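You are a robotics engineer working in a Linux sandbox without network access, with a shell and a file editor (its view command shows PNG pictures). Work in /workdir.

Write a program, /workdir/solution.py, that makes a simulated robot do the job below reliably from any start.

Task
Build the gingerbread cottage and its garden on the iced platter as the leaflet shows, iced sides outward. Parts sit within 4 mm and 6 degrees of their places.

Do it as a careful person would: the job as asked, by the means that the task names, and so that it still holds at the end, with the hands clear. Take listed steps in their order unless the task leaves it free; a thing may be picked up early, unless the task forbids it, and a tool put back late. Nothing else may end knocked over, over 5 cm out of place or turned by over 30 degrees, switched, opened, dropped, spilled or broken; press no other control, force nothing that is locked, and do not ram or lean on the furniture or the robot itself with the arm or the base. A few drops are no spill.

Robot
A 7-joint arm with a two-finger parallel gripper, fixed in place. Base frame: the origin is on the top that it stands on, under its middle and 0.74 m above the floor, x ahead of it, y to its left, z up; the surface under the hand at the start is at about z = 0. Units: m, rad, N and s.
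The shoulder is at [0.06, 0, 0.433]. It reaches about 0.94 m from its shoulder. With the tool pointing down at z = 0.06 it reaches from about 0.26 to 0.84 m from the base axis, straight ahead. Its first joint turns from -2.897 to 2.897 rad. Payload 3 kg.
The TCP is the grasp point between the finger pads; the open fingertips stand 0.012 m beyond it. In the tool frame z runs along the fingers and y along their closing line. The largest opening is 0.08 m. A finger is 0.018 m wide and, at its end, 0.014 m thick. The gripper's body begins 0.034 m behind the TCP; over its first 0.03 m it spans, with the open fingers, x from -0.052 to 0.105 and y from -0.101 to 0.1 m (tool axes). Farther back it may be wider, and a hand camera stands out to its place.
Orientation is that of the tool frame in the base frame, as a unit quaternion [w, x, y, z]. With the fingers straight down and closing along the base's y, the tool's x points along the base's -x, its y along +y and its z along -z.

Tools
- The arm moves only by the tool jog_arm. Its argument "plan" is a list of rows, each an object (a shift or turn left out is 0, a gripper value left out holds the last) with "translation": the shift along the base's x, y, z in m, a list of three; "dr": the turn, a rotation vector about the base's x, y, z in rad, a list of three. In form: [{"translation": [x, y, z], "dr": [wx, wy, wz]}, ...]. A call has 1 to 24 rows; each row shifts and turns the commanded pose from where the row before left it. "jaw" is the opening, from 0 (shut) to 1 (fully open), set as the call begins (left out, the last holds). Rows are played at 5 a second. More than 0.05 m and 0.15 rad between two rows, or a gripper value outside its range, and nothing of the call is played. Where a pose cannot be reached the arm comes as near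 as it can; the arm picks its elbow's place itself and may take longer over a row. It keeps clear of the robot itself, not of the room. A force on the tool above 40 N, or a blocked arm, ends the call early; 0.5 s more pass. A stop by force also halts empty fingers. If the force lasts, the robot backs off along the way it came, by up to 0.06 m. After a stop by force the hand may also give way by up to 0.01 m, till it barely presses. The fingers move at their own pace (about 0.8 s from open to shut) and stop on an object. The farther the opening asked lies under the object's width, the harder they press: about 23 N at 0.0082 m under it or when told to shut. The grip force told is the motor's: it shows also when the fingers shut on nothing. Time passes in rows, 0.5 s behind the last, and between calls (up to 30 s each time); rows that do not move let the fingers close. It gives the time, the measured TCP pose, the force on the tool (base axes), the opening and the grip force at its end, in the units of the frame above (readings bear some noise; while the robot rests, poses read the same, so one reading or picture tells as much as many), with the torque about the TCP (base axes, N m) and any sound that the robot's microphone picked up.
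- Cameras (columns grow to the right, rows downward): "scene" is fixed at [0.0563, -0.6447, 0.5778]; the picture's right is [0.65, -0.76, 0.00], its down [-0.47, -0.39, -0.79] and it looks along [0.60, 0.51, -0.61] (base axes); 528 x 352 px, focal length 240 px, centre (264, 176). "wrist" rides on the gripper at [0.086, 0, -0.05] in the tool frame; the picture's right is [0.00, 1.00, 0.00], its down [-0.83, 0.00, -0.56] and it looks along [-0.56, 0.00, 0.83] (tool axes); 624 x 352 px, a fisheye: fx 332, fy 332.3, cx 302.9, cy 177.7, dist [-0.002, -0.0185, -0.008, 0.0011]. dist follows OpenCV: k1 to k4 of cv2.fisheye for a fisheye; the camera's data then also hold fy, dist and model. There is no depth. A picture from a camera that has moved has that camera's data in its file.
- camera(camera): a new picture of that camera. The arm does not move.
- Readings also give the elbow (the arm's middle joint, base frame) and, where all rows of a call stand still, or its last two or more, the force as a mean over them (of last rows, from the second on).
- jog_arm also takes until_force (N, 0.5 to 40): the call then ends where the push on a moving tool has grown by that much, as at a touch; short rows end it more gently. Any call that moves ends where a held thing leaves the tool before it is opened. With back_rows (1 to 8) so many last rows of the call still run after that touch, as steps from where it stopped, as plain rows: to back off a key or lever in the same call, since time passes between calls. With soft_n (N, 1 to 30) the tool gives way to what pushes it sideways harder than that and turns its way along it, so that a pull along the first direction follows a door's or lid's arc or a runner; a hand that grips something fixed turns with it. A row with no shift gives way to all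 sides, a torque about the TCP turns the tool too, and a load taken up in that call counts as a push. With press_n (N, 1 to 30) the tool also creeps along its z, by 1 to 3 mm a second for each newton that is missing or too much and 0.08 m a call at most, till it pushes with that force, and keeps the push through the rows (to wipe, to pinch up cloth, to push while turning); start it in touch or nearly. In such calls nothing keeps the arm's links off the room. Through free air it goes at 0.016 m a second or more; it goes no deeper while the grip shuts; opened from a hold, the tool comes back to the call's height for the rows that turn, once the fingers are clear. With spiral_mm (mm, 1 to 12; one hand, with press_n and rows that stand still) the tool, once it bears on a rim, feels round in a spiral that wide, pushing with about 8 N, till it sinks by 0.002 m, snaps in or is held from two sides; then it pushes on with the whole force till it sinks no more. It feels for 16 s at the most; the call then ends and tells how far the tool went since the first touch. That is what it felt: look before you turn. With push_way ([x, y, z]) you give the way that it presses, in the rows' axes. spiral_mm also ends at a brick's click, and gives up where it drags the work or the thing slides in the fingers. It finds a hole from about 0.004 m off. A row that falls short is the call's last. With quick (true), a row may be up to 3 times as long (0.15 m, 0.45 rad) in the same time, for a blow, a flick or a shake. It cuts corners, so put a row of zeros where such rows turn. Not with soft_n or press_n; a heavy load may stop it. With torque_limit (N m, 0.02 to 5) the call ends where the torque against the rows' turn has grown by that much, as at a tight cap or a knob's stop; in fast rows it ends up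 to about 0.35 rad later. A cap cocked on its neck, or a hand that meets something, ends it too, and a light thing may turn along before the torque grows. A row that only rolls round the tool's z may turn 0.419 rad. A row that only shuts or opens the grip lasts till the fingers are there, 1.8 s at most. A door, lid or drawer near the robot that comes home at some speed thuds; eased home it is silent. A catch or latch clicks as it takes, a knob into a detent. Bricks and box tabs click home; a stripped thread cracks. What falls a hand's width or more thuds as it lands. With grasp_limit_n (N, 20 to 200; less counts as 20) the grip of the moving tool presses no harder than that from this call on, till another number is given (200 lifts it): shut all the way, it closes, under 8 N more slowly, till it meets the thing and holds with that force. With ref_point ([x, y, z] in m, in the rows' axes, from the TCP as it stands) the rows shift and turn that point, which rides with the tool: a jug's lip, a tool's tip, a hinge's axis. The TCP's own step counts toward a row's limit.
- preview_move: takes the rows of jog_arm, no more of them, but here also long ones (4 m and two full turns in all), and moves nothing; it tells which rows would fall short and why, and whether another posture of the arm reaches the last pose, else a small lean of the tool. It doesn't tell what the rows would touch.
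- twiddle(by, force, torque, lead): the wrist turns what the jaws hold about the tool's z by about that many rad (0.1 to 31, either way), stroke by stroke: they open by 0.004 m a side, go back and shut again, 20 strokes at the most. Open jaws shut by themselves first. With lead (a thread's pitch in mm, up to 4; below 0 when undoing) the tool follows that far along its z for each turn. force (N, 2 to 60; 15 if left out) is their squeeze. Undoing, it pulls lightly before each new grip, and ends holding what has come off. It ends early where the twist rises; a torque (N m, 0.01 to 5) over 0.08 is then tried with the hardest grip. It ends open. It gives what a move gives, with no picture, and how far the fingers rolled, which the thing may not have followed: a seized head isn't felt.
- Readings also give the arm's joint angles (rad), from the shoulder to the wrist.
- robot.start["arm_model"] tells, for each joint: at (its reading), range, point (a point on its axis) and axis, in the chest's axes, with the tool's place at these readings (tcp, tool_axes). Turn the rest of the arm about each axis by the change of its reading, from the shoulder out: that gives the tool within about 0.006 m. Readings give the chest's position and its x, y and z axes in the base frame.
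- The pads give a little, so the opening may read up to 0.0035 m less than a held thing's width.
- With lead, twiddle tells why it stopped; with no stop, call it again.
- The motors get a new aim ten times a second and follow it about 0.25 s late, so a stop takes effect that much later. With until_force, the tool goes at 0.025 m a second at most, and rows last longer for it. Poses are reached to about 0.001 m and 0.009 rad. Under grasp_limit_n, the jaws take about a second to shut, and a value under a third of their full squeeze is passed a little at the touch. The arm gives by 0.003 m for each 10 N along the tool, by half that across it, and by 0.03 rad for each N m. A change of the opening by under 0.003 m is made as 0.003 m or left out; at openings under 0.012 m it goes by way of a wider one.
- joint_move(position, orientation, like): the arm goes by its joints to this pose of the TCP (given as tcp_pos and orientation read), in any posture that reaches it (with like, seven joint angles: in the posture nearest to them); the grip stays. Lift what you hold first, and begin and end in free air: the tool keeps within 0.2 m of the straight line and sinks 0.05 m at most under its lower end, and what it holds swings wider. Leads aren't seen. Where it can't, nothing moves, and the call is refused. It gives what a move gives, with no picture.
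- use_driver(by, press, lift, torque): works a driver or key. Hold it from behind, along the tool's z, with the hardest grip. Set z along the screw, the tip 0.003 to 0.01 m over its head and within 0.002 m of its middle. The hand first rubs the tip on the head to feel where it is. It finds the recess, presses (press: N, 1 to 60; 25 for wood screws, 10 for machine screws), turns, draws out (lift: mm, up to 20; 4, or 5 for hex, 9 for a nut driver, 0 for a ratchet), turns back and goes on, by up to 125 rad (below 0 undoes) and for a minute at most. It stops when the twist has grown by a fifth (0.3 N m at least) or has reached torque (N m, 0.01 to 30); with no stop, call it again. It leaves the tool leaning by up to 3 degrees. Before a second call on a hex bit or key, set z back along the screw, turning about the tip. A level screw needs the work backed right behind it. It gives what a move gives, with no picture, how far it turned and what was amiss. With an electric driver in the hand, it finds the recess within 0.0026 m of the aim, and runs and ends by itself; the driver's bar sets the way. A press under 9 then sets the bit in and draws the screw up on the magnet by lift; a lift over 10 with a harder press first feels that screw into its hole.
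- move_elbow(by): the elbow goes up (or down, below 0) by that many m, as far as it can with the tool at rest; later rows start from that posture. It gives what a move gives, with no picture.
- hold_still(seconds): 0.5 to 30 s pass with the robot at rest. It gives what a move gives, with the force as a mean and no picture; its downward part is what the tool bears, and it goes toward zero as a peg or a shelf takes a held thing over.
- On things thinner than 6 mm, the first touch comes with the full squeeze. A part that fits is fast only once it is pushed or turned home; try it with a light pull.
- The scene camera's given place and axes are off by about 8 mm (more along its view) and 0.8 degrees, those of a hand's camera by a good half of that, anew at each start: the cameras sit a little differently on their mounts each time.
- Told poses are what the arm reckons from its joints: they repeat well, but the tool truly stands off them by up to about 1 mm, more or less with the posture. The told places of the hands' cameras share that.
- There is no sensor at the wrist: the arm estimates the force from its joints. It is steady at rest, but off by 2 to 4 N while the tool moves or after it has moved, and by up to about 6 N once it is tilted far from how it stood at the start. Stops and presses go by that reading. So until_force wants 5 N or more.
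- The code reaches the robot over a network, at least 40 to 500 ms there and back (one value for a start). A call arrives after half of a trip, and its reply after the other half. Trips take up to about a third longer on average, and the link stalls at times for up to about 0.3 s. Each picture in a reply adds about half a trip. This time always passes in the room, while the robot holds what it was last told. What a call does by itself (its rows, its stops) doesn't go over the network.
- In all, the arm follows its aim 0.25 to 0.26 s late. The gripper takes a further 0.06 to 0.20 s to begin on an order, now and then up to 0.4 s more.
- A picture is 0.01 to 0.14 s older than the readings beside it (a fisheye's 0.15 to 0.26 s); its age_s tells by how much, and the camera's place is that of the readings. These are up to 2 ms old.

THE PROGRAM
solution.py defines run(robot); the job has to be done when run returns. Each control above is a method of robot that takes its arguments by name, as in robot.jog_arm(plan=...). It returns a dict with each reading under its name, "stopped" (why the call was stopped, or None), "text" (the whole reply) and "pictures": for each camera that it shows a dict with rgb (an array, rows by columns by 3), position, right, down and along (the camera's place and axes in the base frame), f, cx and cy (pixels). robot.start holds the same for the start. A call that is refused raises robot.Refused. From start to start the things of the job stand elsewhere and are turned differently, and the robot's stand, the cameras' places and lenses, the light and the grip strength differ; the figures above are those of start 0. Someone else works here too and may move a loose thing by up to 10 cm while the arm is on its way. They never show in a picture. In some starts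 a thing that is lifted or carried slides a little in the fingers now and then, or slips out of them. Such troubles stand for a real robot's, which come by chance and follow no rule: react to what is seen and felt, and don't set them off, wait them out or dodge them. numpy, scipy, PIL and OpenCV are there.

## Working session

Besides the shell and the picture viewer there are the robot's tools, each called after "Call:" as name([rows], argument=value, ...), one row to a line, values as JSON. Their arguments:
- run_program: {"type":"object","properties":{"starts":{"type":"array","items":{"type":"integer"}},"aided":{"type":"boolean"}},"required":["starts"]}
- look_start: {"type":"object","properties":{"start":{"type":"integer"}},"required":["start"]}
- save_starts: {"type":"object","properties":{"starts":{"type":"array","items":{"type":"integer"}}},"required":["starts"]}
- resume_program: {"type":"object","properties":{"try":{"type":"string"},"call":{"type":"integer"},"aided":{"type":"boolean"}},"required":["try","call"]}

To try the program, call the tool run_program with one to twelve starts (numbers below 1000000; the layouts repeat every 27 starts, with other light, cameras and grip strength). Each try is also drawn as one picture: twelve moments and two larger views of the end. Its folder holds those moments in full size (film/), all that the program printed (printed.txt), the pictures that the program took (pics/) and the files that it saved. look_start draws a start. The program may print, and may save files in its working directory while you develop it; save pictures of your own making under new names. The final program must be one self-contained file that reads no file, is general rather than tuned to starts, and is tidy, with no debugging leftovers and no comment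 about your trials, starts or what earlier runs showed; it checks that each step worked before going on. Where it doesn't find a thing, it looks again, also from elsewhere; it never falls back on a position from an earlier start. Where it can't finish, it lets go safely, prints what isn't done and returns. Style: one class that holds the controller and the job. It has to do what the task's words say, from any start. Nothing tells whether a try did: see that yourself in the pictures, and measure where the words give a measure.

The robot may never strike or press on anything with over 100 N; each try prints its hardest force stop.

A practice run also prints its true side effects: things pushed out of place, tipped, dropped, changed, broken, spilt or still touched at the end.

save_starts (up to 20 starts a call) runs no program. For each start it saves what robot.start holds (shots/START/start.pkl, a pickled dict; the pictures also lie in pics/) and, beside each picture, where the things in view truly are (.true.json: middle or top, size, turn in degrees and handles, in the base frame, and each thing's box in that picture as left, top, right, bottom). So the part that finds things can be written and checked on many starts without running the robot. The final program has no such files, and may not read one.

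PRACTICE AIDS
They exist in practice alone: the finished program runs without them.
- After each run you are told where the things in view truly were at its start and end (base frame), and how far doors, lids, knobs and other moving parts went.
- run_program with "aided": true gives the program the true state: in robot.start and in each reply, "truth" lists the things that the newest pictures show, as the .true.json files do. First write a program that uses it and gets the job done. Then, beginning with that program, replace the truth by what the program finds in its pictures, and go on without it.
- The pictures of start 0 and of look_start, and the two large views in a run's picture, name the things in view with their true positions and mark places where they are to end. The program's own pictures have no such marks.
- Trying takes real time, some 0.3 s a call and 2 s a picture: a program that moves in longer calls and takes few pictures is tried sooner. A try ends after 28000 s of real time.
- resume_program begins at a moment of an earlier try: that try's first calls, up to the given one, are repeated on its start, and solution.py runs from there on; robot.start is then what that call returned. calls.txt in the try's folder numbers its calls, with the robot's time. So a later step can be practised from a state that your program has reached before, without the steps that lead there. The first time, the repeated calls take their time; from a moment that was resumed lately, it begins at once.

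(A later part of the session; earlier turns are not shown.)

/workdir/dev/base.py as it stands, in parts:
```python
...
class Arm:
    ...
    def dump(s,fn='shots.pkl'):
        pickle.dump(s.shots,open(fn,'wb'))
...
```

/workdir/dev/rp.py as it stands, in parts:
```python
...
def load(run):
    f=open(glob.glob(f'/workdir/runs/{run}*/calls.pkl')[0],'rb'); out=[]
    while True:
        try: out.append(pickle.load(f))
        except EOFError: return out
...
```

Call:
run_program(starts=[302,319,308], aided=true)

```text
start 302: the program ran to its end; ended at 115 s after 48 calls; force stops 0; side effects: gc flower0 broken; gc flower1 broken; picture: runs/045_start302/film.png
truly, at the start (base frame, m): gingerbread door gable middle [0.293, -0.294, 0.071], turned 45.0 degrees; gingerbread heart gable middle [0.237, -0.237, 0.071], turned 45.0 degrees; gingerbread wall middle [0.675, 0.081, 0.045], turned 45.0 degrees; gingerbread wall middle [0.732, 0.025, 0.045], turned 45.0 degrees; gingerbread roof middle [0.353, -0.354, 0.053], turned 45.0 degrees; gingerbread roof middle [0.41, -0.41, 0.053], turned 45.0 degrees; striped candy stick middle [0.615, -0.212, 0.027], turned 134.0 degrees; forked gingerbread tree middle [0.587, 0.113, 0.056], turned 45.0 degrees; arched gingerbread tree middle [0.661, 0.187, 0.056], turned 45.0 degrees; gingerbread fence middle [0.76, -0.06, 0.031], turned 45.0 degrees; gingerbread fence middle [0.834, 0.014, 0.031], turned 45.0 degrees; yellow flower lollipop middle [0.753, 0.159, 0.046], turned 45.0 degrees; iced platter middle [0.498, -0.096, 0.025], turned 45.0 degrees; green pastry board middle [0.527, -0.124, 0.014], turned 45.0 degrees; gingerbread cottage leaflet middle [0.349, 0.106, 0.133], turned 47.0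 degrees
truly, at the end (base frame, m): gingerbread door gable middle [0.293, -0.294, 0.071], turned 45.0 degrees; gingerbread heart gable middle [0.237, -0.237, 0.071], turned 45.0 degrees; gingerbread wall middle [0.675, 0.081, 0.045], turned 45.0 degrees; gingerbread wall middle [0.732, 0.025, 0.045], turned 45.0 degrees; gingerbread roof middle [0.353, -0.354, 0.053], turned 45.0 degrees; gingerbread roof middle [0.41, -0.41, 0.053], turned 45.0 degrees; striped candy stick middle [0.615, -0.212, 0.027], turned 135.0 degrees; forked gingerbread tree middle [0.587, 0.113, 0.056], turned 45.0 degrees; arched gingerbread tree middle [0.661, 0.187, 0.056], turned 45.0 degrees; gingerbread fence middle [0.76, -0.06, 0.031], turned 45.0 degrees; gingerbread fence middle [0.834, 0.014, 0.031], turned 45.0 degrees; yellow flower lollipop middle [0.75, 0.158, 0.046], turned 12.0 degrees; pink flower lollipop middle [0.812, 0.1, 0.046], turned 40.0 degrees; iced platter middle [0.499, -0.096, 0.025], turned 45.0 degrees; green pastry board middle [0.527, -0.124, 0.014], turned 45.0 degrees; gingerbread cottage leaflet middle [0.349, 0.106, 0.133], turned 47.0 degrees

start 319: the program ran to its end; ended at 89 s after 46 calls; force stops 1, the hardest at 40 N; side effects: gc flower1 broken; picture: runs/045_start319/film.png
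truly, at the start (base frame, m): gingerbread door gable middle [0.465, -0.05, 0.071], turned 90.0 degrees; gingerbread heart gable middle [0.385, -0.05, 0.071], turned 90.0 degrees; gingerbread wall middle [0.47, 0.485, 0.045], turned 90.0 degrees; gingerbread wall middle [0.55, 0.485, 0.045], turned 90.0 degrees; gingerbread roof middle [0.55, -0.05, 0.053], turned 90.0 degrees; gingerbread roof middle [0.63, -0.05, 0.053], turned 90.0 degrees; striped candy stick middle [0.635, 0.235, 0.027], turned 179.0 degrees; forked gingerbread tree middle [0.385, 0.445, 0.056], turned 90.0 degrees; arched gingerbread tree middle [0.385, 0.55, 0.056], turned 90.0 degrees; gingerbread fence middle [0.63, 0.445, 0.031], turned 90.0 degrees; gingerbread fence middle [0.63, 0.55, 0.031], turned 90.0 degrees; yellow flower lollipop middle [0.47, 0.595, 0.046], turned 90.0 degrees; pink flower lollipop middle [0.55, 0.595, 0.046], turned 90.0 degrees; iced platter middle [0.47, 0.235, 0.025], turned 90.0 degrees; green pastry board middle [0.51, 0.235, 0.014], turned 90.0 degrees; gingerbread cottage leaflet middle [0.222, 0.248, 0.133], turned 91.0 degrees
truly, at the end (base frame, m): gingerbread door gable middle [0.465, -0.05, 0.071], turned 90.0 degrees; gingerbread heart gable middle [0.385, -0.05, 0.071], turned 90.0 degrees; gingerbread wall middle [0.47, 0.485, 0.045], turned 90.0 degrees; gingerbread wall middle [0.55, 0.485, 0.045], turned 90.0 degrees; gingerbread roof middle [0.55, -0.05, 0.053], turned 90.0 degrees; gingerbread roof middle [0.63, -0.05, 0.053], turned 90.0 degrees; striped candy stick middle [0.635, 0.235, 0.027], turned 179.0 degrees; forked gingerbread tree middle [0.385, 0.445, 0.056], turned 90.0 degrees; arched gingerbread tree middle [0.385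, 0.55, 0.056], turned 90.0 degrees; gingerbread fence middle [0.63, 0.445, 0.031], turned 90.0 degrees; gingerbread fence middle [0.63, 0.55, 0.031], turned 90.0 degrees; yellow flower lollipop middle [0.467, 0.597, 0.046], turned 90.0 degrees; pink flower lollipop middle [0.554, 0.595, 0.046], turned 92.0 degrees; iced platter middle [0.47, 0.235, 0.025], turned 90.0 degrees; green pastry board middle [0.51, 0.235, 0.014], turned 90.0 degrees; gingerbread cottage leaflet middle [0.222, 0.248, 0.133], turned 91.0 degrees

start 308: the program ran to its end; ended at 109 s after 48 calls; force stops 0; side effects: none; picture: runs/045_start308/film.png
truly, at the start (base frame, m): gingerbread door gable middle [0.515, -0.1, 0.071], turned 90.0 degrees; gingerbread heart gable middle [0.435, -0.1, 0.071], turned 90.0 degrees; gingerbread wall middle [0.52, 0.435, 0.045], turned 90.0 degrees; gingerbread wall middle [0.6, 0.435, 0.045], turned 90.0 degrees; gingerbread roof middle [0.6, -0.1, 0.053], turned 90.0 degrees; gingerbread roof middle [0.68, -0.1, 0.053], turned 90.0 degrees; striped candy stick middle [0.685, 0.185, 0.027], turned 179.0 degrees; forked gingerbread tree middle [0.435, 0.395, 0.056], turned 90.0 degrees; arched gingerbread tree middle [0.435, 0.5, 0.056], turned 90.0 degrees; gingerbread fence middle [0.68, 0.395, 0.031], turned 90.0 degrees; gingerbread fence middle [0.68, 0.5, 0.031], turned 90.0 degrees; yellow flower lollipop middle [0.52, 0.545, 0.046], turned 90.0 degrees; pink flower lollipop middle [0.6, 0.545, 0.046], turned 90.0 degrees; iced platter middle [0.52, 0.185, 0.025], turned 90.0 degrees; green pastry board middle [0.56, 0.185, 0.014], turned 90.0 degrees; gingerbread cottage leaflet middle [0.244, 0.232, 0.133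], turned 92.0 degrees
truly, at the end (base frame, m): gingerbread door gable middle [0.515, -0.1, 0.071], turned 90.0 degrees; gingerbread heart gable middle [0.435, -0.1, 0.071], turned 90.0 degrees; gingerbread wall middle [0.52, 0.435, 0.045], turned 90.0 degrees; gingerbread wall middle [0.6, 0.435, 0.045], turned 90.0 degrees; gingerbread roof middle [0.6, -0.1, 0.053], turned 90.0 degrees; gingerbread roof middle [0.68, -0.1, 0.053], turned 90.0 degrees; striped candy stick middle [0.685, 0.185, 0.027], turned 179.0 degrees; forked gingerbread tree middle [0.435, 0.395, 0.056], turned 90.0 degrees; arched gingerbread tree middle [0.435, 0.5, 0.056], turned 90.0 degrees; gingerbread fence middle [0.68, 0.395, 0.031], turned 90.0 degrees; gingerbread fence middle [0.68, 0.5, 0.031], turned 90.0 degrees; yellow flower lollipop middle [0.525, 0.543, 0.045], turned 68.0 degrees; pink flower lollipop middle [0.6, 0.545, 0.046], turned 90.0 degrees; iced platter middle [0.52, 0.185, 0.025], turned 90.0 degrees; green pastry board middle [0.56, 0.185, 0.014], turned 90.0 degrees; gingerbread cottage leaflet middle [0.244, 0.232, 0.133], turned 92.0 degrees
```

```bash
cd /workdir; for d in runs/045*; do echo == $d; cut -c1-640 $d/log.txt | grep -v " cal "; done
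```

```text
== runs/045_start302
[34 70] RIM 19.1/16 17.8/18 17.8/17 17.6/19
[41 97] TW -0.1 -1 t: 97.4 tcp_pos: [0.754, 0.1584, 0.0696] orientation: [-0.002, 0.996, -0.089, -0.002] wrist_force: [0.7, 2.1, -0.2] mean force: [0.71, 2.11, -0.18] wrist_torque: [-0.22, 0.04, -0.05] opening: 0.0122 gripper_force: 0.2 joint angles: [-0.211, 1.173, 0.569, 1.358, -0.733, 0.827, -2.382] elbow: [0.38, -0.0231, 0.4922] chest position: [-0.0001, 0.0, 0.433] chest axes: [[1.0, 0.0, 0.0], [0.0, 1.0, 0.0], [0.0, 0.0, 1.0]] fi | 12.200000000000001 0.2 [ 0.1  0.5 -0.1  0.3 -0.1 55.1] true [ -2. 358.  46.] y-10.0 t8
[42 99] 12.200000000000001 0.2
[43 104] TW 0.1 -1 t: 103.5 tcp_pos: [0.7541, 0.1583, 0.0696] orientation: [-0.002, 0.99, -0.139, -0.001] wrist_force: [0.3, 0.6, -0.3] mean force: [0.45, 0.56, -0.24] wrist_torque: [0.01, 0.19, -0.06] opening: 0.0108 gripper_force: 0.1 joint angles: [-0.202, 1.166, 0.553, 1.361, -0.716, 0.819, -2.288] elbow: [0.38, -0.0209, 0.4931] chest position: [-0.0001, 0.0, 0.433] chest axes: [[1.0, 0.0, 0.0], [0.0, 1.0, 0.0], [0.0, 0.0, 1.0]] fi | 10.8 0.1 [ 0.1  0.6 -0.1  0.3 -0.  60.9] true [ -2. 358.  46.] y-16.0 t7
[44 105] 10.8 0.1
[45 110] TW -0.5 -1 t: 109.9 tcp_pos: [0.7543, 0.1588, 0.0697] orientation: [-0.002, 0.994, 0.11, 0.0] wrist_force: [-0.4, 2.2, -1.0] mean force: [-0.23, 2.26, -1.13] wrist_torque: [-0.22, 0.01, -0.05] opening: 0.0106 gripper_force: 0.1 joint angles: [-0.222, 1.18, 0.586, 1.356, -0.757, 0.834, -2.768] elbow: [0.3809, -0.0262, 0.49] chest position: [-0.0001, 0.0, 0.433] chest axes: [[1.0, 0.0, 0.0], [0.0, 1.0, 0.0], [0.0, 0.0, 1.0]] fing | 10.6 0.1 [ 0.6  0.4 -0.2  0.2  0.1 32.3] true [ -1. 357.  46.] y12.0 t8
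[46 111] 10.6 0.1
== runs/045_start308
[34 62] RIM 22.6/16 22.2/17 22.2/18 22.2/17
[41 92] TW -0.1 -1 t: 91.6 tcp_pos: [0.5191, 0.5451, 0.07] orientation: [0.002, 0.954, 0.3, 0.0] wrist_force: [0.2, -1.4, -0.1] mean force: [0.22, -1.36, -0.14] wrist_torque: [0.03, 0.08, -0.01] opening: 0.0131 gripper_force: 0.2 joint angles: [0.319, 1.264, 0.757, 1.335, -0.967, 0.925, -2.436] elbow: [0.345, 0.1541, 0.4708] chest position: [-0.0002, -0.0, 0.433] chest axes: [[1.0, 0.0, 0.0], [0.0, 1.0, 0.0], [0.0, 0.0, 1.0]] fingers r | 13.100000000000001 0.2 [-0.   0.6 -1.  -0.2 -0.2 55.3] true [  2. 360.  46.] y35.0 t0
[42 93] 13.100000000000001 0.0
[43 98] TW 0.1 -1 t: 97.7 tcp_pos: [0.5191, 0.545, 0.0699] orientation: [0.002, 0.968, 0.252, 0.0] wrist_force: [-0.4, -0.2, 1.5] mean force: [-0.42, -0.2, 1.48] wrist_torque: [0.1, 0.03, 0.03] opening: 0.0131 gripper_force: 0.0 joint angles: [0.326, 1.258, 0.745, 1.335, -0.951, 0.918, -2.342] elbow: [0.344, 0.1549, 0.4731] chest position: [-0.0002, -0.0, 0.433] chest axes: [[1.0, 0.0, 0.0], [0.0, 1.0, 0.0], [0.0, 0.0, 1.0]] fingers r | 13.100000000000001 0.0 [-0.1  0.6 -0.9 -0.2 -0.2 61.1] true [  1. 361.  46.] y29.0 t3
[44 99] 13.100000000000001 0.1
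[45 104] TW -0.5 -1 t: 104.1 tcp_pos: [0.52, 0.5448, 0.0695] orientation: [0.001, 0.876, 0.483, 0.002] wrist_force: [-0.5, -1.3, 1.8] mean force: [-0.51, -1.3, 1.47] wrist_torque: [0.05, -0.03, 0.08] opening: 0.0122 gripper_force: 0.1 joint angles: [0.332, 1.251, 0.735, 1.339, -0.941, 0.909, -2.843] elbow: [0.3437, 0.156, 0.474] chest position: [-0.0002, -0.0, 0.433] chest axes: [[1.0, 0.0, 0.0], [0.0, 1.0, 0.0], [0.0, 0.0, 1.0]] finger | 12.200000000000001 0.1 [-0.3  1.5 -0.5 -0.2  0.1 32.5] true [  4. 359.  46.] y58.0 t3
[46 105] 12.200000000000001 0.0
== runs/045_start319
[34 62] RIM 21.0/18 20.2/17 19.9/18 19.9/18
[41 80] STOP twiddle the force on the tool passed its limit at 40 N (the readings are from after the stop); the commanded pose is now the measured one [-2.0, 0.5, 0.7] []
[41 80] TW -0.1 -1 t: 79.5 tcp_pos: [0.4692, 0.5952, 0.0684] orientation: [-0.001, 0.705, 0.709, -0.001] wrist_force: [-2.0, 0.5, 0.7] mean force: [-1.78, -0.31, 3.57] wrist_torque: [0.06, -0.2, 0.03] opening: 0.0056 gripper_force: 18.9 joint angles: [0.452, 1.279, 0.735, 1.276, -0.923, 0.932, -3.342] elbow: [0.3241, 0.1901, 0.465] chest position: [-0.0001, 0.0001, 0.4329] chest axes: [[1.0, 0.0, 0.0], [0.0, 1.0, 0.0], [0.0, 0.0, 1.0]] | 5.6 18.9 [ 0.4 -0.1  0.5  0.2  0.  -0.2] true [ -0. 359.  46.] y90.0 t0
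[42 81] 5.6 18.8
[43 83] UP 5.6 19.5 true [ -0. 359.  72.] y90.0 t0
```

```bash
cd /workdir; cat > solution.py <<'E'
import numpy as np, json
def run(robot):
    rng=np.random.default_rng(int(robot.start['joint angles'][0]*1e3)%1000); out=[]; p=80
    for n in range(170):
        a=rng.uniform(11,22) if p<10.5 else rng.uniform(5,9) if rng.random()<.7 else rng.uniform(11,22)
        a=round(a,1)
        r=robot.jog_arm(plan=[{}]*3,jaw=a/80,grasp_limit_n=20); r2=robot.jog_arm(plan=[{}]*3)
        o=[r['opening']*1000,r2['opening']*1000]
        while abs(o[-1]-o[-2])>.3: o.append(robot.jog_arm(plan=[{}]*3)['opening']*1000)
        out.append((round(p,1),a,[round(x,1) for x in o],r['t'])); p=o[-1]
    json.dump(out,open('air.json','w'))
E
```

```text
(no output)
```

Call:
run_program(starts=[302,308], aided=true)

```text
start 302: the program ran to its end; ended at 478 s after 344 calls; force stops 0; side effects: none; picture: runs/046_start302/film.png
truly, at the start (base frame, m): gingerbread door gable middle [0.293, -0.294, 0.071], turned 45.0 degrees; gingerbread heart gable middle [0.237, -0.237, 0.071], turned 45.0 degrees; gingerbread wall middle [0.675, 0.081, 0.045], turned 45.0 degrees; gingerbread wall middle [0.732, 0.025, 0.045], turned 45.0 degrees; gingerbread roof middle [0.353, -0.354, 0.053], turned 45.0 degrees; gingerbread roof middle [0.41, -0.41, 0.053], turned 45.0 degrees; striped candy stick middle [0.615, -0.212, 0.027], turned 134.0 degrees; forked gingerbread tree middle [0.587, 0.113, 0.056], turned 45.0 degrees; arched gingerbread tree middle [0.661, 0.187, 0.056], turned 45.0 degrees; gingerbread fence middle [0.76, -0.06, 0.031], turned 45.0 degrees; gingerbread fence middle [0.834, 0.014, 0.031], turned 45.0 degrees; yellow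 flower lollipop middle [0.753, 0.159, 0.046], turned 45.0 degrees; iced platter middle [0.498, -0.096, 0.025], turned 45.0 degrees; green pastry board middle [0.527, -0.124, 0.014], turned 45.0 degrees; gingerbread cottage leaflet middle [0.349, 0.106, 0.133], turned 47.0 degrees
truly, at the end (base frame, m): gingerbread door gable middle [0.293, -0.294, 0.071], turned 45.0 degrees; gingerbread heart gable middle [0.237, -0.237, 0.071], turned 45.0 degrees; gingerbread wall middle [0.675, 0.081, 0.045], turned 45.0 degrees; gingerbread wall middle [0.732, 0.025, 0.045], turned 45.0 degrees; gingerbread roof middle [0.353, -0.354, 0.053], turned 45.0 degrees; gingerbread roof middle [0.41, -0.41, 0.053], turned 45.0 degrees; striped candy stick middle [0.615, -0.212, 0.027], turned 134.0 degrees; forked gingerbread tree middle [0.587, 0.113, 0.056], turned 45.0 degrees; arched gingerbread tree middle [0.661, 0.187, 0.056], turned 45.0 degrees; gingerbread fence middle [0.76, -0.06, 0.031], turned 45.0 degrees; gingerbread fence middle [0.834, 0.014, 0.031], turned 45.0 degrees; yellow flower lollipop middle [0.753, 0.159, 0.046], turned 45.0 degrees; pink flower lollipop middle [0.81, 0.102, 0.046], turned 45.0 degrees; iced platter middle [0.498, -0.096, 0.025], turned 45.0 degrees; green pastry board middle [0.527, -0.124, 0.014], turned 45.0 degrees; gingerbread cottage leaflet middle [0.349, 0.106, 0.133], turned 47.0 degrees

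start 308: the program ran to its end; ended at 497 s after 352 calls; force stops 0; side effects: none; picture: runs/046_start308/film.png
truly, at the start (base frame, m): gingerbread door gable middle [0.515, -0.1, 0.071], turned 90.0 degrees; gingerbread heart gable middle [0.435, -0.1, 0.071], turned 90.0 degrees; gingerbread wall middle [0.52, 0.435, 0.045], turned 90.0 degrees; gingerbread wall middle [0.6, 0.435, 0.045], turned 90.0 degrees; gingerbread roof middle [0.6, -0.1, 0.053], turned 90.0 degrees; gingerbread roof middle [0.68, -0.1, 0.053], turned 90.0 degrees; striped candy stick middle [0.685, 0.185, 0.027], turned 179.0 degrees; forked gingerbread tree middle [0.435, 0.395, 0.056], turned 90.0 degrees; arched gingerbread tree middle [0.435, 0.5, 0.056], turned 90.0 degrees; gingerbread fence middle [0.68, 0.395, 0.031], turned 90.0 degrees; gingerbread fence middle [0.68, 0.5, 0.031], turned 90.0 degrees; yellow flower lollipop middle [0.52, 0.545, 0.046], turned 90.0 degrees; pink flower lollipop middle [0.6, 0.545, 0.046], turned 90.0 degrees; iced platter middle [0.52, 0.185, 0.025], turned 90.0 degrees; green pastry board middle [0.56, 0.185, 0.014], turned 90.0 degrees; gingerbread cottage leaflet middle [0.244, 0.232, 0.133], turned 92.0 degrees
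truly, at the end (base frame, m): gingerbread door gable middle [0.515, -0.1, 0.071], turned 90.0 degrees; gingerbread heart gable middle [0.435, -0.1, 0.071], turned 90.0 degrees; gingerbread wall middle [0.52, 0.435, 0.045], turned 90.0 degrees; gingerbread wall middle [0.6, 0.435, 0.045], turned 90.0 degrees; gingerbread roof middle [0.6, -0.1, 0.053], turned 90.0 degrees; gingerbread roof middle [0.68, -0.1, 0.053], turned 90.0 degrees; striped candy stick middle [0.685, 0.185, 0.027], turned 179.0 degrees; forked gingerbread tree middle [0.435, 0.395, 0.056], turned 90.0 degrees; arched gingerbread tree middle [0.435, 0.5, 0.056], turned 90.0 degrees; gingerbread fence middle [0.68, 0.395, 0.031], turned 90.0 degrees; gingerbread fence middle [0.68, 0.5, 0.031], turned 90.0 degrees; yellow flower lollipop middle [0.52, 0.545, 0.046], turned 90.0 degrees; pink flower lollipop middle [0.6, 0.545, 0.046], turned 90.0 degrees; iced platter middle [0.52, 0.185, 0.025], turned 90.0 degrees; green pastry board middle [0.56, 0.185, 0.014], turned 90.0 degrees; gingerbread cottage leaflet middle [0.244, 0.232, 0.133], turned 92.0 degrees
```

```bash
cd /workdir; python3 - <<'E'
import json,glob,numpy as np
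for f in sorted(glob.glob('runs/046*/air.json')):
    D=json.load(open(f)); print(f)
    for sign in (-1,1):
        R=sorted([(round(abs(a-p),1),round(abs(o[-1]-p),1),len(o)>2) for p,a,o,t in D[1:] if sign*(a-p)>0])
        print(sign,' '.join(f"{x}>{y}{'*' if z else ''}" for x,y,z in R))
E
```

```text
runs/046_start302/air.json
-1 0.3>0.0 0.5>0.0 1.1>0.0 1.1>0.0 1.9>3.0 2.1>2.8 2.5>2.3* 2.8>2.2 2.8>2.4 3.0>3.6 3.1>2.8 3.3>2.9 3.4>2.9 3.6>4.5 4.0>4.0 4.2>3.4 4.7>4.2 4.8>4.6 5.0>4.5 5.0>5.2 5.1>4.5 5.5>4.6 5.6>4.0 5.6>4.3 5.6>6.0 5.9>4.5 6.5>6.6 6.7>6.3 6.8>6.9 6.8>6.9* 6.8>7.0 6.8>7.1 6.9>5.8 7.4>6.5 7.4>7.9 7.6>6.3 8.1>7.6 8.1>7.8 8.1>8.1 8.2>7.9 8.3>7.5 8.4>9.0 8.5>8.3 8.5>8.7 8.8>9.0 8.9>9.2 9.1>9.9 9.2>9.0 9.3>8.8 9.4>8.3 9.5>9.4 9.6>7.9 9.6>9.0 9.6>10.7 9.7>9.6 9.9>9.0 10.1>9.2 10.2>8.8 10.4>9.7 10.9>10.6* 10.9>11.5 10.9>11.7 11.5>10.7 11.9>11.5 11.9>12.1 12.1>11.7 12.1>11.7 12.1>12.2 12.4>12.7 12.5>13.1 13.2>12.2 13.2>13.3 13.3>12.2 13.3>12.4 13.4>12.8 13.5>13.3 13.8>14.1 14.0>12.5 14.1>12.6 14.2>13.2 14.3>12.6 14.4>13.5 14.4>14.1 14.6>14.2* 15.1>15.5 15.3>14.4
1 0.2>0.0 0.9>0.0 1.0>0.0 2.3>2.9 2.4>2.2 2.5>2.9 2.6>3.0 2.7>2.8 2.9>3.1 3.3>3.1 3.4>3.9 3.7>3.9 3.9>4.0 4.0>4.2 4.2>3.9 4.4>4.0 4.7>5.0 4.9>4.8 5.1>5.1 5.1>5.1 5.6>5.9 5.6>6.0 5.8>6.1 5.9>5.9 5.9>6.0 6.0>6.0 6.2>6.1 6.6>7.0 7.1>7.1 7.2>7.0 7.3>7.0 7.4>7.1 7.5>7.0 7.7>8.1 7.7>8.1 7.8>8.1 7.9>7.9 8.0>7.9 8.2>7.9 8.2>7.9 8.2>8.0 8.4>7.9 8.4>8.0 8.5>9.0 8.5>9.0 8.5>9.0 8.7>9.0 8.7>9.0 9.1>9.0 9.6>9.0 9.7>9.9 10.0>9.9 10.0>9.9 10.2>10.1 10.3>9.9 10.6>11.2 11.1>11.0 11.6>11.9 11.8>11.8 12.0>11.8 12.3>11.9 12.5>12.1 12.7>12.9 12.7>13.2 12.8>13.0 12.9>12.9 13.0>12.9 13.0>13.0 13.2>12.9 13.2>12.9 13.2>13.2 13.3>12.9 13.3>13.0 13.3>13.2 13.6>13.8 13.9>14.1 13.9>14.1 14.0>14.1 14.0>14.1 14.4>14.1 14.7>15.0 14.9>14.9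 15.7>16.0
runs/046_start308/air.json
-1 1.6>0.0 1.8>0.0 2.6>2.7* 3.3>2.4* 3.3>2.8 3.4>3.8 3.5>3.0 3.7>2.9* 4.0>4.0 4.4>4.4 4.7>5.2 4.8>5.0 4.8>5.0 4.8>5.0 4.8>5.7 5.3>4.0 5.4>4.6 5.6>4.0 5.8>4.1 5.9>6.8 6.0>6.1 6.1>4.5 6.2>6.0 6.2>6.1 6.2>6.1* 6.4>4.8 6.8>6.2 6.9>5.3 6.9>6.3 6.9>6.4 7.2>7.1 7.4>6.3* 7.5>7.3 7.8>6.7 8.0>7.7 8.0>7.9 8.1>6.6 8.2>7.7 8.4>8.0 8.9>8.0 8.9>8.3 9.2>8.8 9.3>9.0 9.6>9.8* 9.8>8.7 9.9>8.5 10.0>10.7 10.2>11.0 10.6>10.7 11.0>9.2* 11.0>9.3 11.0>11.9* 11.0>11.9* 11.1>9.9 11.1>11.5 11.2>10.1 11.4>9.6* 11.6>6.9 11.7>12.2 12.2>12.0 12.3>12.5 12.4>13.2 12.5>12.5 12.6>12.5 12.9>13.6 13.3>12.2 13.4>12.3 13.5>12.1 13.6>13.6 13.9>12.3 14.6>14.6* 14.7>13.3 14.8>14.4 15.0>14.1 15.3>14.8 15.8>13.9 16.1>14.8 16.4>16.9 16.6>15.5 16.6>15.7 17.1>16.8
1 0.1>0.0 0.5>0.0 1.3>0.0 1.6>0.0 1.9>3.1 2.0>3.1 2.4>3.1 2.7>3.1 2.8>2.8 3.0>3.0 3.4>3.1 3.5>3.1 3.5>4.0 3.6>4.0 3.8>4.0 4.0>4.0 4.1>4.0 4.2>4.0 4.3>4.0 4.5>4.9 4.6>5.0 4.7>5.0 5.0>4.9 5.0>4.9 5.0>5.1 5.3>4.9 5.3>5.1 5.4>4.9 5.4>4.9 5.8>6.1 6.0>5.9 6.1>6.1 6.2>5.9 6.4>5.9 6.4>6.1 6.5>7.0 6.7>7.1 6.8>6.8 6.8>7.1 6.9>6.9 7.3>7.0 7.5>6.9 7.6>8.0 7.6>8.0 8.2>8.0 8.6>9.0 8.7>9.2 8.8>9.0 9.0>9.0 9.2>9.2 9.3>9.0 9.3>9.2 9.5>9.2 9.5>10.0 9.6>9.2 9.6>9.9 9.8>10.1 9.9>9.9 10.0>10.0 10.1>9.9 10.2>10.1 10.3>10.0 10.5>9.9 10.5>10.9 10.5>10.9 10.9>10.9 11.2>10.8 11.6>12.0 11.7>12.0 11.8>12.0 11.8>12.0 12.0>12.0 12.0>12.0 12.2>12.0 12.2>12.0 12.4>12.0 12.5>12.9 12.6>13.0 13.2>13.0 13.3>13.0 13.3>13.1 13.4>13.0 13.5>13.2 13.8>13.9 14.6>15.0 14.7>15.1 14.8>15.1 15.3>15.1
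```

```bash
cd /workdir; python3 - <<'E'
import json,glob,numpy as np
for f in sorted(glob.glob('runs/046*/air.json')):
    D=json.load(open(f)); print(f)
    R=sorted([(a,p,o) for p,a,o,t in D[1:] if a<p-2.4])
    print(' '.join(f"{p}>{a}:{o[-1]-a:+.1f}{o if len(o)>2 else ''}" for a,p,o in R))
    print([round(b[3]-a[3],1) for a,b in zip(D[:30],D[1:])])
E
```

```text
runs/046_start302/air.json
18.4>5.0:+0.6 14.8>5.2:+0.6 17.1>5.2:+0.4 14.8>5.3:+0.1 19.3>5.3:+1.5 11.3>5.4:+1.4 12.1>5.4:+0.4 14.8>5.6:+0.2 16.0>5.6:+0.7 13.3>5.7:+1.3 14.0>5.8:+0.3 15.1>5.8:+0.5 11.5>5.9:+1.3 14.0>5.9:+0.0 14.8>5.9:-0.3 11.0>6.0:-0.2 14.8>6.0:-0.2 20.3>6.0:+1.7 20.5>6.1:+0.9 18.7>6.2:-0.6 20.0>6.2:-0.3 20.3>6.2:+1.5 15.7>6.3:+1.1 19.6>6.3:+1.1 20.9>6.3:+0.4[12.1, 6.7, 6.7] 11.5>6.4:+0.6 11.3>6.5:+0.2 12.1>6.5:-0.4 13.9>6.5:+0.9 20.0>6.5:+0.2 21.8>6.5:+0.9 17.6>6.7:-0.6 20.9>6.7:+1.0 16.9>6.8:+0.9 18.9>6.8:-0.1 16.6>7.0:-1.1 16.9>7.0:+0.9 13.9>7.1:-0.1[9.5, 7.0, 7.0] 16.7>7.1:+1.7 11.9>7.2:+0.5 15.7>7.2:+0.2 22.3>7.2:-0.4 19.3>7.4:-0.2 20.7>7.4:+0.9 21.8>7.4:+0.3 13.1>7.6:+0.9 18.5>7.6:-0.8 18.5>7.6:+0.3[10.1, 7.9, 7.9] 11.3>7.7:-0.9 14.6>7.7:+1.1 16.0>7.7:+0.8 20.9>7.7:-0.1 19.3>7.8:+0.8 20.2>8.1:+0.4 20.3>8.2:+0.4 21.4>8.2:+1.0 13.3>8.3:+0.5 18.5>8.3:+1.4 11.2>8.4:+0.4 15.8>8.4:-0.5 16.6>8.5:+0.5 16.9>8.5:-0.6 12.8>8.6:+0.8 17.8>8.7:-0.8 18.4>8.7:+0.1 21.2>8.8:-0.3 11.7>8.9:+0.6 11.9>8.9:-0.6 11.5>9.0:+0.2[13.7, 9.2, 9.2] 18.2>11.4:-0.1 18.5>12.0:-0.1 15.7>12.4:+0.4 21.1>12.6:-0.2 15.8>12.7:+0.3 21.1>13.0:+0.3 17.3>13.3:+0.0 20.2>13.4:-0.3 20.9>14.1:-0.2 19.8>14.2:+1.6 21.1>17.7:+0.5
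[2.5, 2.6, 3.5, 2.6, 2.7, 2.4, 3.6, 2.6, 2.6, 3.7, 2.6, 3.0, 2.5, 2.8, 2.6, 2.7, 2.6, 4.3, 2.8, 3.7, 2.6, 3.5, 2.7, 3.7, 2.6, 2.6, 3.1, 2.5, 2.4, 2.6]
runs/046_start308/air.json
11.8>5.0:+0.6 16.2>5.0:+1.1 21.4>5.0:-0.5 21.6>5.0:+0.9 21.6>5.0:+1.1 16.2>5.2:+1.7 16.2>5.2:-0.9[7.8, 4.3, 4.3] 11.5>5.3:+0.1[13.1, 7.7, 5.4, 5.4] 13.1>5.3:+1.1 17.0>5.3:-0.5 22.4>5.3:+0.3 11.5>5.4:+1.6 17.0>5.4:+4.7 19.0>5.5:+1.4 21.3>5.5:+1.9 12.5>5.6:+0.6 13.1>5.6:+0.2 17.9>5.6:-0.2 20.3>5.6:+1.4 18.6>5.7:-0.7 21.8>5.7:+1.3 13.8>5.8:+0.3 15.0>5.8:+0.4 15.7>5.8:+1.4 17.3>5.9:+1.8[8.8, 7.7, 7.7] 19.8>5.9:+1.6 20.5>5.9:+0.0[12.3, 5.9, 5.9] 11.8>6.0:+1.7 12.2>6.0:+0.2 17.0>6.0:+1.8[12.8, 7.8, 7.8] 18.7>6.1:+0.1 21.4>6.1:+0.5 17.3>6.2:-0.4 17.3>6.2:+1.2 19.7>6.3:+1.1 21.3>6.3:+0.9 21.4>6.6:+0.4 13.1>6.7:+1.6 13.6>6.7:+1.6 14.9>6.8:+1.5 19.0>6.8:+0.2 16.5>6.9:-0.2[12.5, 6.7, 6.7] 12.6>7.0:+1.6 19.5>7.0:+0.0 20.8>7.2:+0.0 16.2>7.3:+0.9 17.6>7.4:-0.8 12.3>7.5:-0.9 17.3>7.5:+1.1 18.6>7.6:-0.9[9.4, 6.7, 6.7] 11.4>7.7:+0.8[10.2, 8.5, 8.5] 17.9>7.9:-0.7 13.4>8.0:+0.8 17.3>8.0:+0.3 11.4>8.1:+0.5 15.0>8.1:+0.5 16.3>8.1:+0.5 16.2>8.2:+0.1 15.7>8.3:+1.1[10.7, 9.4, 9.4] 11.0>8.4:-0.1[10.1, 8.3, 8.3] 19.0>8.4:-0.1 11.8>8.5:+0.9[13.8, 9.4, 9.4] 21.0>8.6:-0.8 17.6>8.7:+0.6 22.1>8.8:+1.1 13.4>9.0:+0.0 15.2>9.0:+0.1 17.0>11.0:-0.1 19.4>11.0:+0.4 16.5>11.7:-0.2 18.9>11.7:+0.1 17.0>12.3:-0.5 16.6>13.1:+0.5 18.1>13.3:-0.2 20.6>14.7:-0.9 20.2>14.9:+1.3 19.0>15.0:+0.0 21.3>16.5:-0.2 21.1>17.7:-0.4
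[2.3, 2.6, 3.8, 2.6, 2.4, 2.4, 2.5, 4.3, 2.6, 2.4, 3.3, 3.8, 2.6, 2.5, 3.2, 3.7, 3.1, 3.8, 3.5, 2.8, 2.9, 2.6, 2.5, 2.6, 3.1, 2.5, 2.4, 2.4, 3.2, 2.6]
```

```bash
cd /workdir; for d in runs/033_start108 runs/034_start112 runs/035_start115 runs/031_start109; do echo $d; grep TRIAL $d/log.txt | head -18 | sed -E 's/^\[[0-9 ]+\] TRIAL//' | cut -c1-120; done; grep -h "P.log('TRIAL'" runs/03[1345]_start108/solution.py | cut -c1-220
```

```text
runs/033_start108
 38 F 0.0 0.0 | 0.8 1.5 0 0 | 0.1 -0.3 2.8 0.1 | 0.3 -0.2 -0.1 0.1 -0.1 | 7.0 7.9 | (0, 1, -1) (1, 1, -1) (11, 5, 3) (11
 60 R -6.7 8.9 | 0.3 1.5 1.1 1 | -0.3 0.8 2.0 -0.1 | -0.3 0.9 -0.2 0.0 0.0 | 7.0 7.9 | (0, 1, 1) (0, 1, 1) (0, 1, 1) (0,
 85 F 0.0 0.0 | 1.5 1.5 0 0 | -0.0 -0.2 2.6 0.0 | 0.2 0.1 -0.5 0.0 -0.1 | 7.0 7.9 | (0, 2, 1) (0, 1, 0) (11, 5, 2) (11, 
 107 R -4.5 9.8 | 1.5 2.8 0.0 3 | -0.1 -0.4 1.5 -0.3 | 0.7 -0.0 -0.6 -0.2 0.0 | 6.8 9.7 | (0, 2, 1) (10, 1, -5) (10, 1, 
 133 R 10.4 -0.7 | 0.8 2.8 -1.6 3 | -0.2 -1.4 1.3 0.1 | 0.1 -1.4 -0.2 0.1 -0.0 | 6.8 9.7 | (1, 2, -1) (0, 2, -2) (0, 2, 
 160 F 0.0 0.0 | 1.5 1.5 0 0 | -0.0 -0.2 3.6 0.1 | 0.7 0.2 3.5 0.1 -0.0 | 6.5 8.8 | (1, 2, 0) (0, 1, 0) (11, 6, -4) (11,
 182 R 6.5 9.4 | 1.5 1.5 1.6 3 | 0.2 1.0 1.5 -0.2 | 0.2 1.4 -0.1 0.1 -0.3 | 6.8 7.7 | (0, 2, 0) (10, 2, -6) (10, 2, -6) 
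 210 R 11.0 0.0 | 0.8 1.5 -1.1 3 | 0.3 -1.5 1.7 0.2 | 0.2 -1.7 -0.2 -0.1 0.0 | 6.8 7.7 | (2, 2, -3) (10, 2, 2) (10, 2, 2
 238 R -10.2 0.1 | 0.8 1.5 0.0 0 | -0.1 -0.1 1.7 0.1 | 0.2 0.3 -0.0 0.1 0.1 | 6.8 7.7 | (1, 2, -3) (0, 2, -2) (11, 6, -6
 260 R 7.4 8.6 | 0.8 2.8 -1.6 2 | -0.3 -1.3 1.7 0.1 | -0.0 -2.0 -0.4 0.0 0.1 | 6.8 9.7 | (1, 3, -4) (0, 3, -4) (0, 3, -4
 286 F 0.0 0.0 | 1.5 2.8 0 2 | 0.1 -0.2 1.0 -0.1 | 0.2 -0.2 -0.6 -0.1 -0.0 | 6.8 9.7 | (0, 3, -2) (0, 3, -3) (0, 3, -3) 
 310 F 0.0 0.0 | 1.5 2.8 0 3 | 0.3 0.5 2.7 0.3 | 0.8 0.5 2.6 -0.0 -0.2 | 6.3 8.8 | (1, 3, -2) (0, 2, -3) (11, 6, -7) (11
 336 R 7.8 8.2 | 0.3 2.8 1.6 3 | 0.3 1.8 1.3 0.1 | 0.4 1.8 0.2 0.1 -0.1 | 6.8 9.7 | (1, 3, -2) (3, 3, -1) (3, 3, -1) (3,
 364 F 0.0 0.0 | 0.8 1.5 0 2 | -0.2 0.1 1.7 -0.0 | -0.2 -0.1 -0.5 -0.0 -0.1 | 6.8 7.6 | (2, 3, -3) (10, 3, 1) (10, 3, 1)
 388 R -9.5 0.5 | 0.8 2.8 1.6 3 | -0.7 1.7 1.4 -0.0 | -0.0 1.8 0.1 -0.0 -0.3 | 6.8 9.5 | (1, 3, -2) (0, 3, -2) (0, 3, -2
 416 F 0.0 0.0 | 0.8 2.8 0 3 | -0.2 0.2 1.3 0.1 | -0.2 0.3 -0.2 0.1 0.4 | 6.8 9.5 | (1, 2, -2) (10, 2, -8) (10, 2, -8) (
 441 R 10.7 -0.6 | 1.5 2.8 1.1 1 | -0.2 0.8 1.5 0.0 | 0.1 0.6 -0.9 -0.2 0.0 | 6.8 9.5 | (3, 2, -2) (2, 2, -2) (2, 2, -2)
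 466 F 0.0 0.0 | 0.3 1.5 0 3 | 0.5 -0.3 1.2 0.0 | -0.3 -0.3 -0.4 0.0 -0.0 | 6.8 7.6 | (2, 3, -3) (10, 3, 1) (10, 3, 1) (
runs/034_start112
 1.5 0.4 0.6 2.8 | 0.6 -0.6 0.2 | 7.0 | 2 10 10 10 | 9.3 -9.0 -1.0
 2.5 1.0 0.6 1.5 | -0.0 0.5 0.0 | 7.0 | 2 3 3 3 3 | 2.8 3.0 0.0
 2.5 1.0 1.3 2.8 | 0.1 0.6 0.1 | 7.0 | 3 10 10 10 | 9.9 10.0 0.0
 1.5 1.0 0.6 2.8 | 0.5 0.5 -0.1 | 7.0 | 1 10 10 10 | 9.3 -9.0 -1.0
 2.5 0.4 1.3 2.8 | -0.2 -0.2 -0.6 | 7.0 | 2 10 10 10 | 9.5 9.0 1.0
 2.5 0.4 0.6 20.0 | -0.1 -0.3 -0.1 | 7.0 | 2 3 3 3 | 2.7 3.0 0.0
 3.5 0.4 0.6 20.0 | -0.0 0.1 0.3 | 7.0 | 3 3 3 3 3 | 3.3 3.0 0.0
 2.5 1.0 0.6 1.5 | 0.2 -0.8 0.2 | 7.0 | 3 10 10 10 | 9.9 10.0 0.0
 3.5 0.4 0.6 2.8 | -0.5 -0.0 -0.6 | 7.0 | 0 2 10 10 | 10.2 -5.0 9.0
 3.5 1.0 1.3 2.8 | 0.0 -0.4 -0.4 | 7.0 | 4 10 10 10 | 9.7 10.0 -1.0
 2.5 1.0 1.3 1.5 | -0.3 -0.5 -0.8 | 7.0 | 2 10 10 10 | 9.7 10.0 1.0
 2.5 0.4 1.3 1.5 | 0.3 0.1 0.3 | 7.0 | 2 10 10 10 | 9.9 10.0 0.0
 2.5 1.0 0.6 1.5 | -0.2 0.5 0.2 | 7.0 | 5 10 10 10 | 9.9 10.0 -0.0
 3.5 1.0 0.6 20.0 | -0.0 0.7 -0.4 | 7.0 | 2 10 10 10 | 9.6 8.0 6.0
 1.5 0.4 1.3 20.0 | 0.2 -0.0 -0.2 | 7.0 | 1 10 10 10 | 9.8 -8.0 -5.0
 1.5 1.0 0.6 2.8 | -0.0 0.4 -0.3 | 7.0 | 2 10 10 10 | 9.3 9.0 1.0
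 1.5 0.4 1.3 2.8 | 0.4 0.3 -1.0 | 7.0 | 1 1 1 1 | 0.0 -0.0 -0.0
 1.5 0.4 1.3 20.0 | 0.2 0.0 -0.7 | 7.0 | 0 0 0 0 | 0.4 0.0 0.0
runs/035_start115
 2.5 0.3 2.6 1.9 | -0.4 -0.2 0.2 | 6.5 | 2 3 6 12 | 13 2 F
 2.5 0.8 3.6 0.0 | 0.1 0.2 -0.2 | 6.5 | 2 3 3 12 | 13 -1 
 1.0 0.8 2.6 1.5 | -0.4 0.2 -0.2 | 6.1 | 1 0 4 13 | 13 5 
 1.0 0.3 2.6 1.3 | 0.1 -0.1 -0.4 | 5.9 | 1 10 10 10 | 4 -8 
 1.0 0.8 3.6 1.3 | 0.4 0.4 -0.1 | 5.9 | 1 0 5 14 | 13 5 
 2.5 0.3 2.6 1.3 | -0.3 -0.2 -0.3 | 5.9 | 4 10 10 10 | 5 -8 
 2.5 0.8 3.6 1.3 | -0.3 0.1 -0.4 | 5.9 | 3 3 5 14 | 15 -2 
 2.5 0.3 3.6 1.3 | -0.2 0.1 -0.5 | 5.9 | 3 3 5 14 | 14 -3 
 2.5 0.8 2.6 1.3 | 0.2 0.5 -0.5 | 5.9 | 3 4 3 14 | 14 -1 
 2.5 0.3 2.6 1.3 | 0.2 0.1 -0.5 | 5.9 | 3 10 10 10 | 4 11 
 1.0 0.3 3.6 3.6 | -0.3 -0.1 -0.0 | 5.9 | 1 0 7 15 | 15 0 
 2.5 0.3 2.6 1.3 | 0.5 0.5 -0.3 | 5.9 | 3 10 10 10 | 2 -9 
 1.0 0.8 2.6 3.0 | 0.3 0.3 -0.5 | 5.9 | 1 1 1 1 | 2 0 
 1.0 0.3 3.6 3.0 | -0.1 0.1 1.0 | 5.9 | 2 3 6 15 | 15 -1 
 2.5 0.3 3.6 3.0 | 0.1 0.2 -0.2 | 5.9 | 3 4 7 14 | 14 -5 
 2.5 0.3 3.6 1.1 | 0.1 -0.4 -0.3 | 5.9 | 3 3 5 14 | 15 -3 
 2.5 0.3 3.6 1.1 | -0.2 0.1 -0.1 | 5.9 | 3 3 4 14 | 13 5 
 2.5 0.8 2.6 2.9 | 0.2 0.1 0.0 | 5.7 | 3 10 10 10 | 6 -8 
runs/031_start109
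 40 0.0 10.0 1.5 [0.3 0.1 1.3] 5.5 9.1 (0, -1, -1) (2, -2, -1) (10, -2, 5) (10, -2, 5)
 79 0.0 9.0 1.0 [ 0.1 -0.4  0.4] 5.0 10.1 (3, -1, -1) (11, -2, -5) (11, -2, -5) (11, -2, -5)
 118 0.0 9.0 0.0 [-0.5  0.   0.5] 5.0 10.1 (1, -2, 1) (2, -3, 1) (2, -3, 1) (10, -7, 1)
 156 0.0 8.3 1.5 [-0.1 -0.1  0. ] 5.0 7.9 (1, -2, -1) (2, -2, 1) (11, -2, -5) (11, -2, -5)
 195 0.0 10.0 1.5 [0.4 0.4 0.5] 4.3 10.3 (1, -1, -1) (11, 0, -5) (11, 0, -6) (11, 0, -6)
 234 1.0 9.0 1.5 [ 0.3 -0.2  1. ] 4.3 8.6 (0, 0, 0) (0, 0, 0) (0, 0, 0) (0, 0, 0)
 249 1.0 10.0 1.5 [0.7 0.  1.1] 4.1 10.1 (0, 0, -1) (11, 1, 4) (12, 1, 5) (12, 1, 5)
 288 0.0 10.0 1.5 [-0.5 -0.4  0.8] 4.1 10.1 (3, 0, -1) (12, 0, -6) (12, 0, -6) (12, 0, -6)
 327 1.0 10.0 1.0 [-0.1 -0.3  1. ] 4.1 10.1 (3, 1, -1) (12, 1, 4) (12, 1, 4) (12, 1, 4)
 366 1.0 10.0 0.0 [-1.4 -0.3  0.9] 4.1 10.1 (2, -1, -2) (11, -1, -6) (11, -1, -6) (11, -1, -6)
 402 -1.0 9.0 1.5 [0.1 0.  0.5] 4.1 8.4 (0, 1, -1) (2, 0, -1) (12, 2, 4) (12, 2, 4)
 444 1.0 9.0 0.0 [ 0.2 -0.2  1.4] 4.1 8.4 (2, 1, -2) (12, 1, -7) (12, 1, -7) (12, 1, -7)
 480 1.0 10.0 1.5 [0.1 0.  0.8] 4.1 10.1 (1, 2, 0) (3, 0, -1) (12, 2, 4) (12, 2, 4)
 519 1.0 9.0 1.5 [-0.3 -0.3  1. ] 4.1 8.4 (3, 1, -2) (12, 2, -7) (12, 2, -7) (12, 2, -7)
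            P.log('TRIAL',i,mode,op,sweep,rel.round(1),round(o0,1),round(o1,1),*r)
            finally: P.log('TRIAL',i,'F' if fresh else 'R',*lean,'|',press,cage,wall,it,'|',*e0[:4],'|',*e[:5],'|',round(o0,1),round(o1,1),'|',*r,T())
                P.log('TRIAL',th,pre,press,cage,'|',*e[:3],'|',round(o0,1),'|',*r,'|',m,*(b.rel(part.pose)[3:5]*[-s,1]).round())
                P.log('TRIAL',th,pre,H,round(gp,1),'|',round(e[0]*s,1),*e[1:3],'|',round(o0,1),'|',*r,'|',*ax.round().astype(int),'F' if n==1 else '')
```

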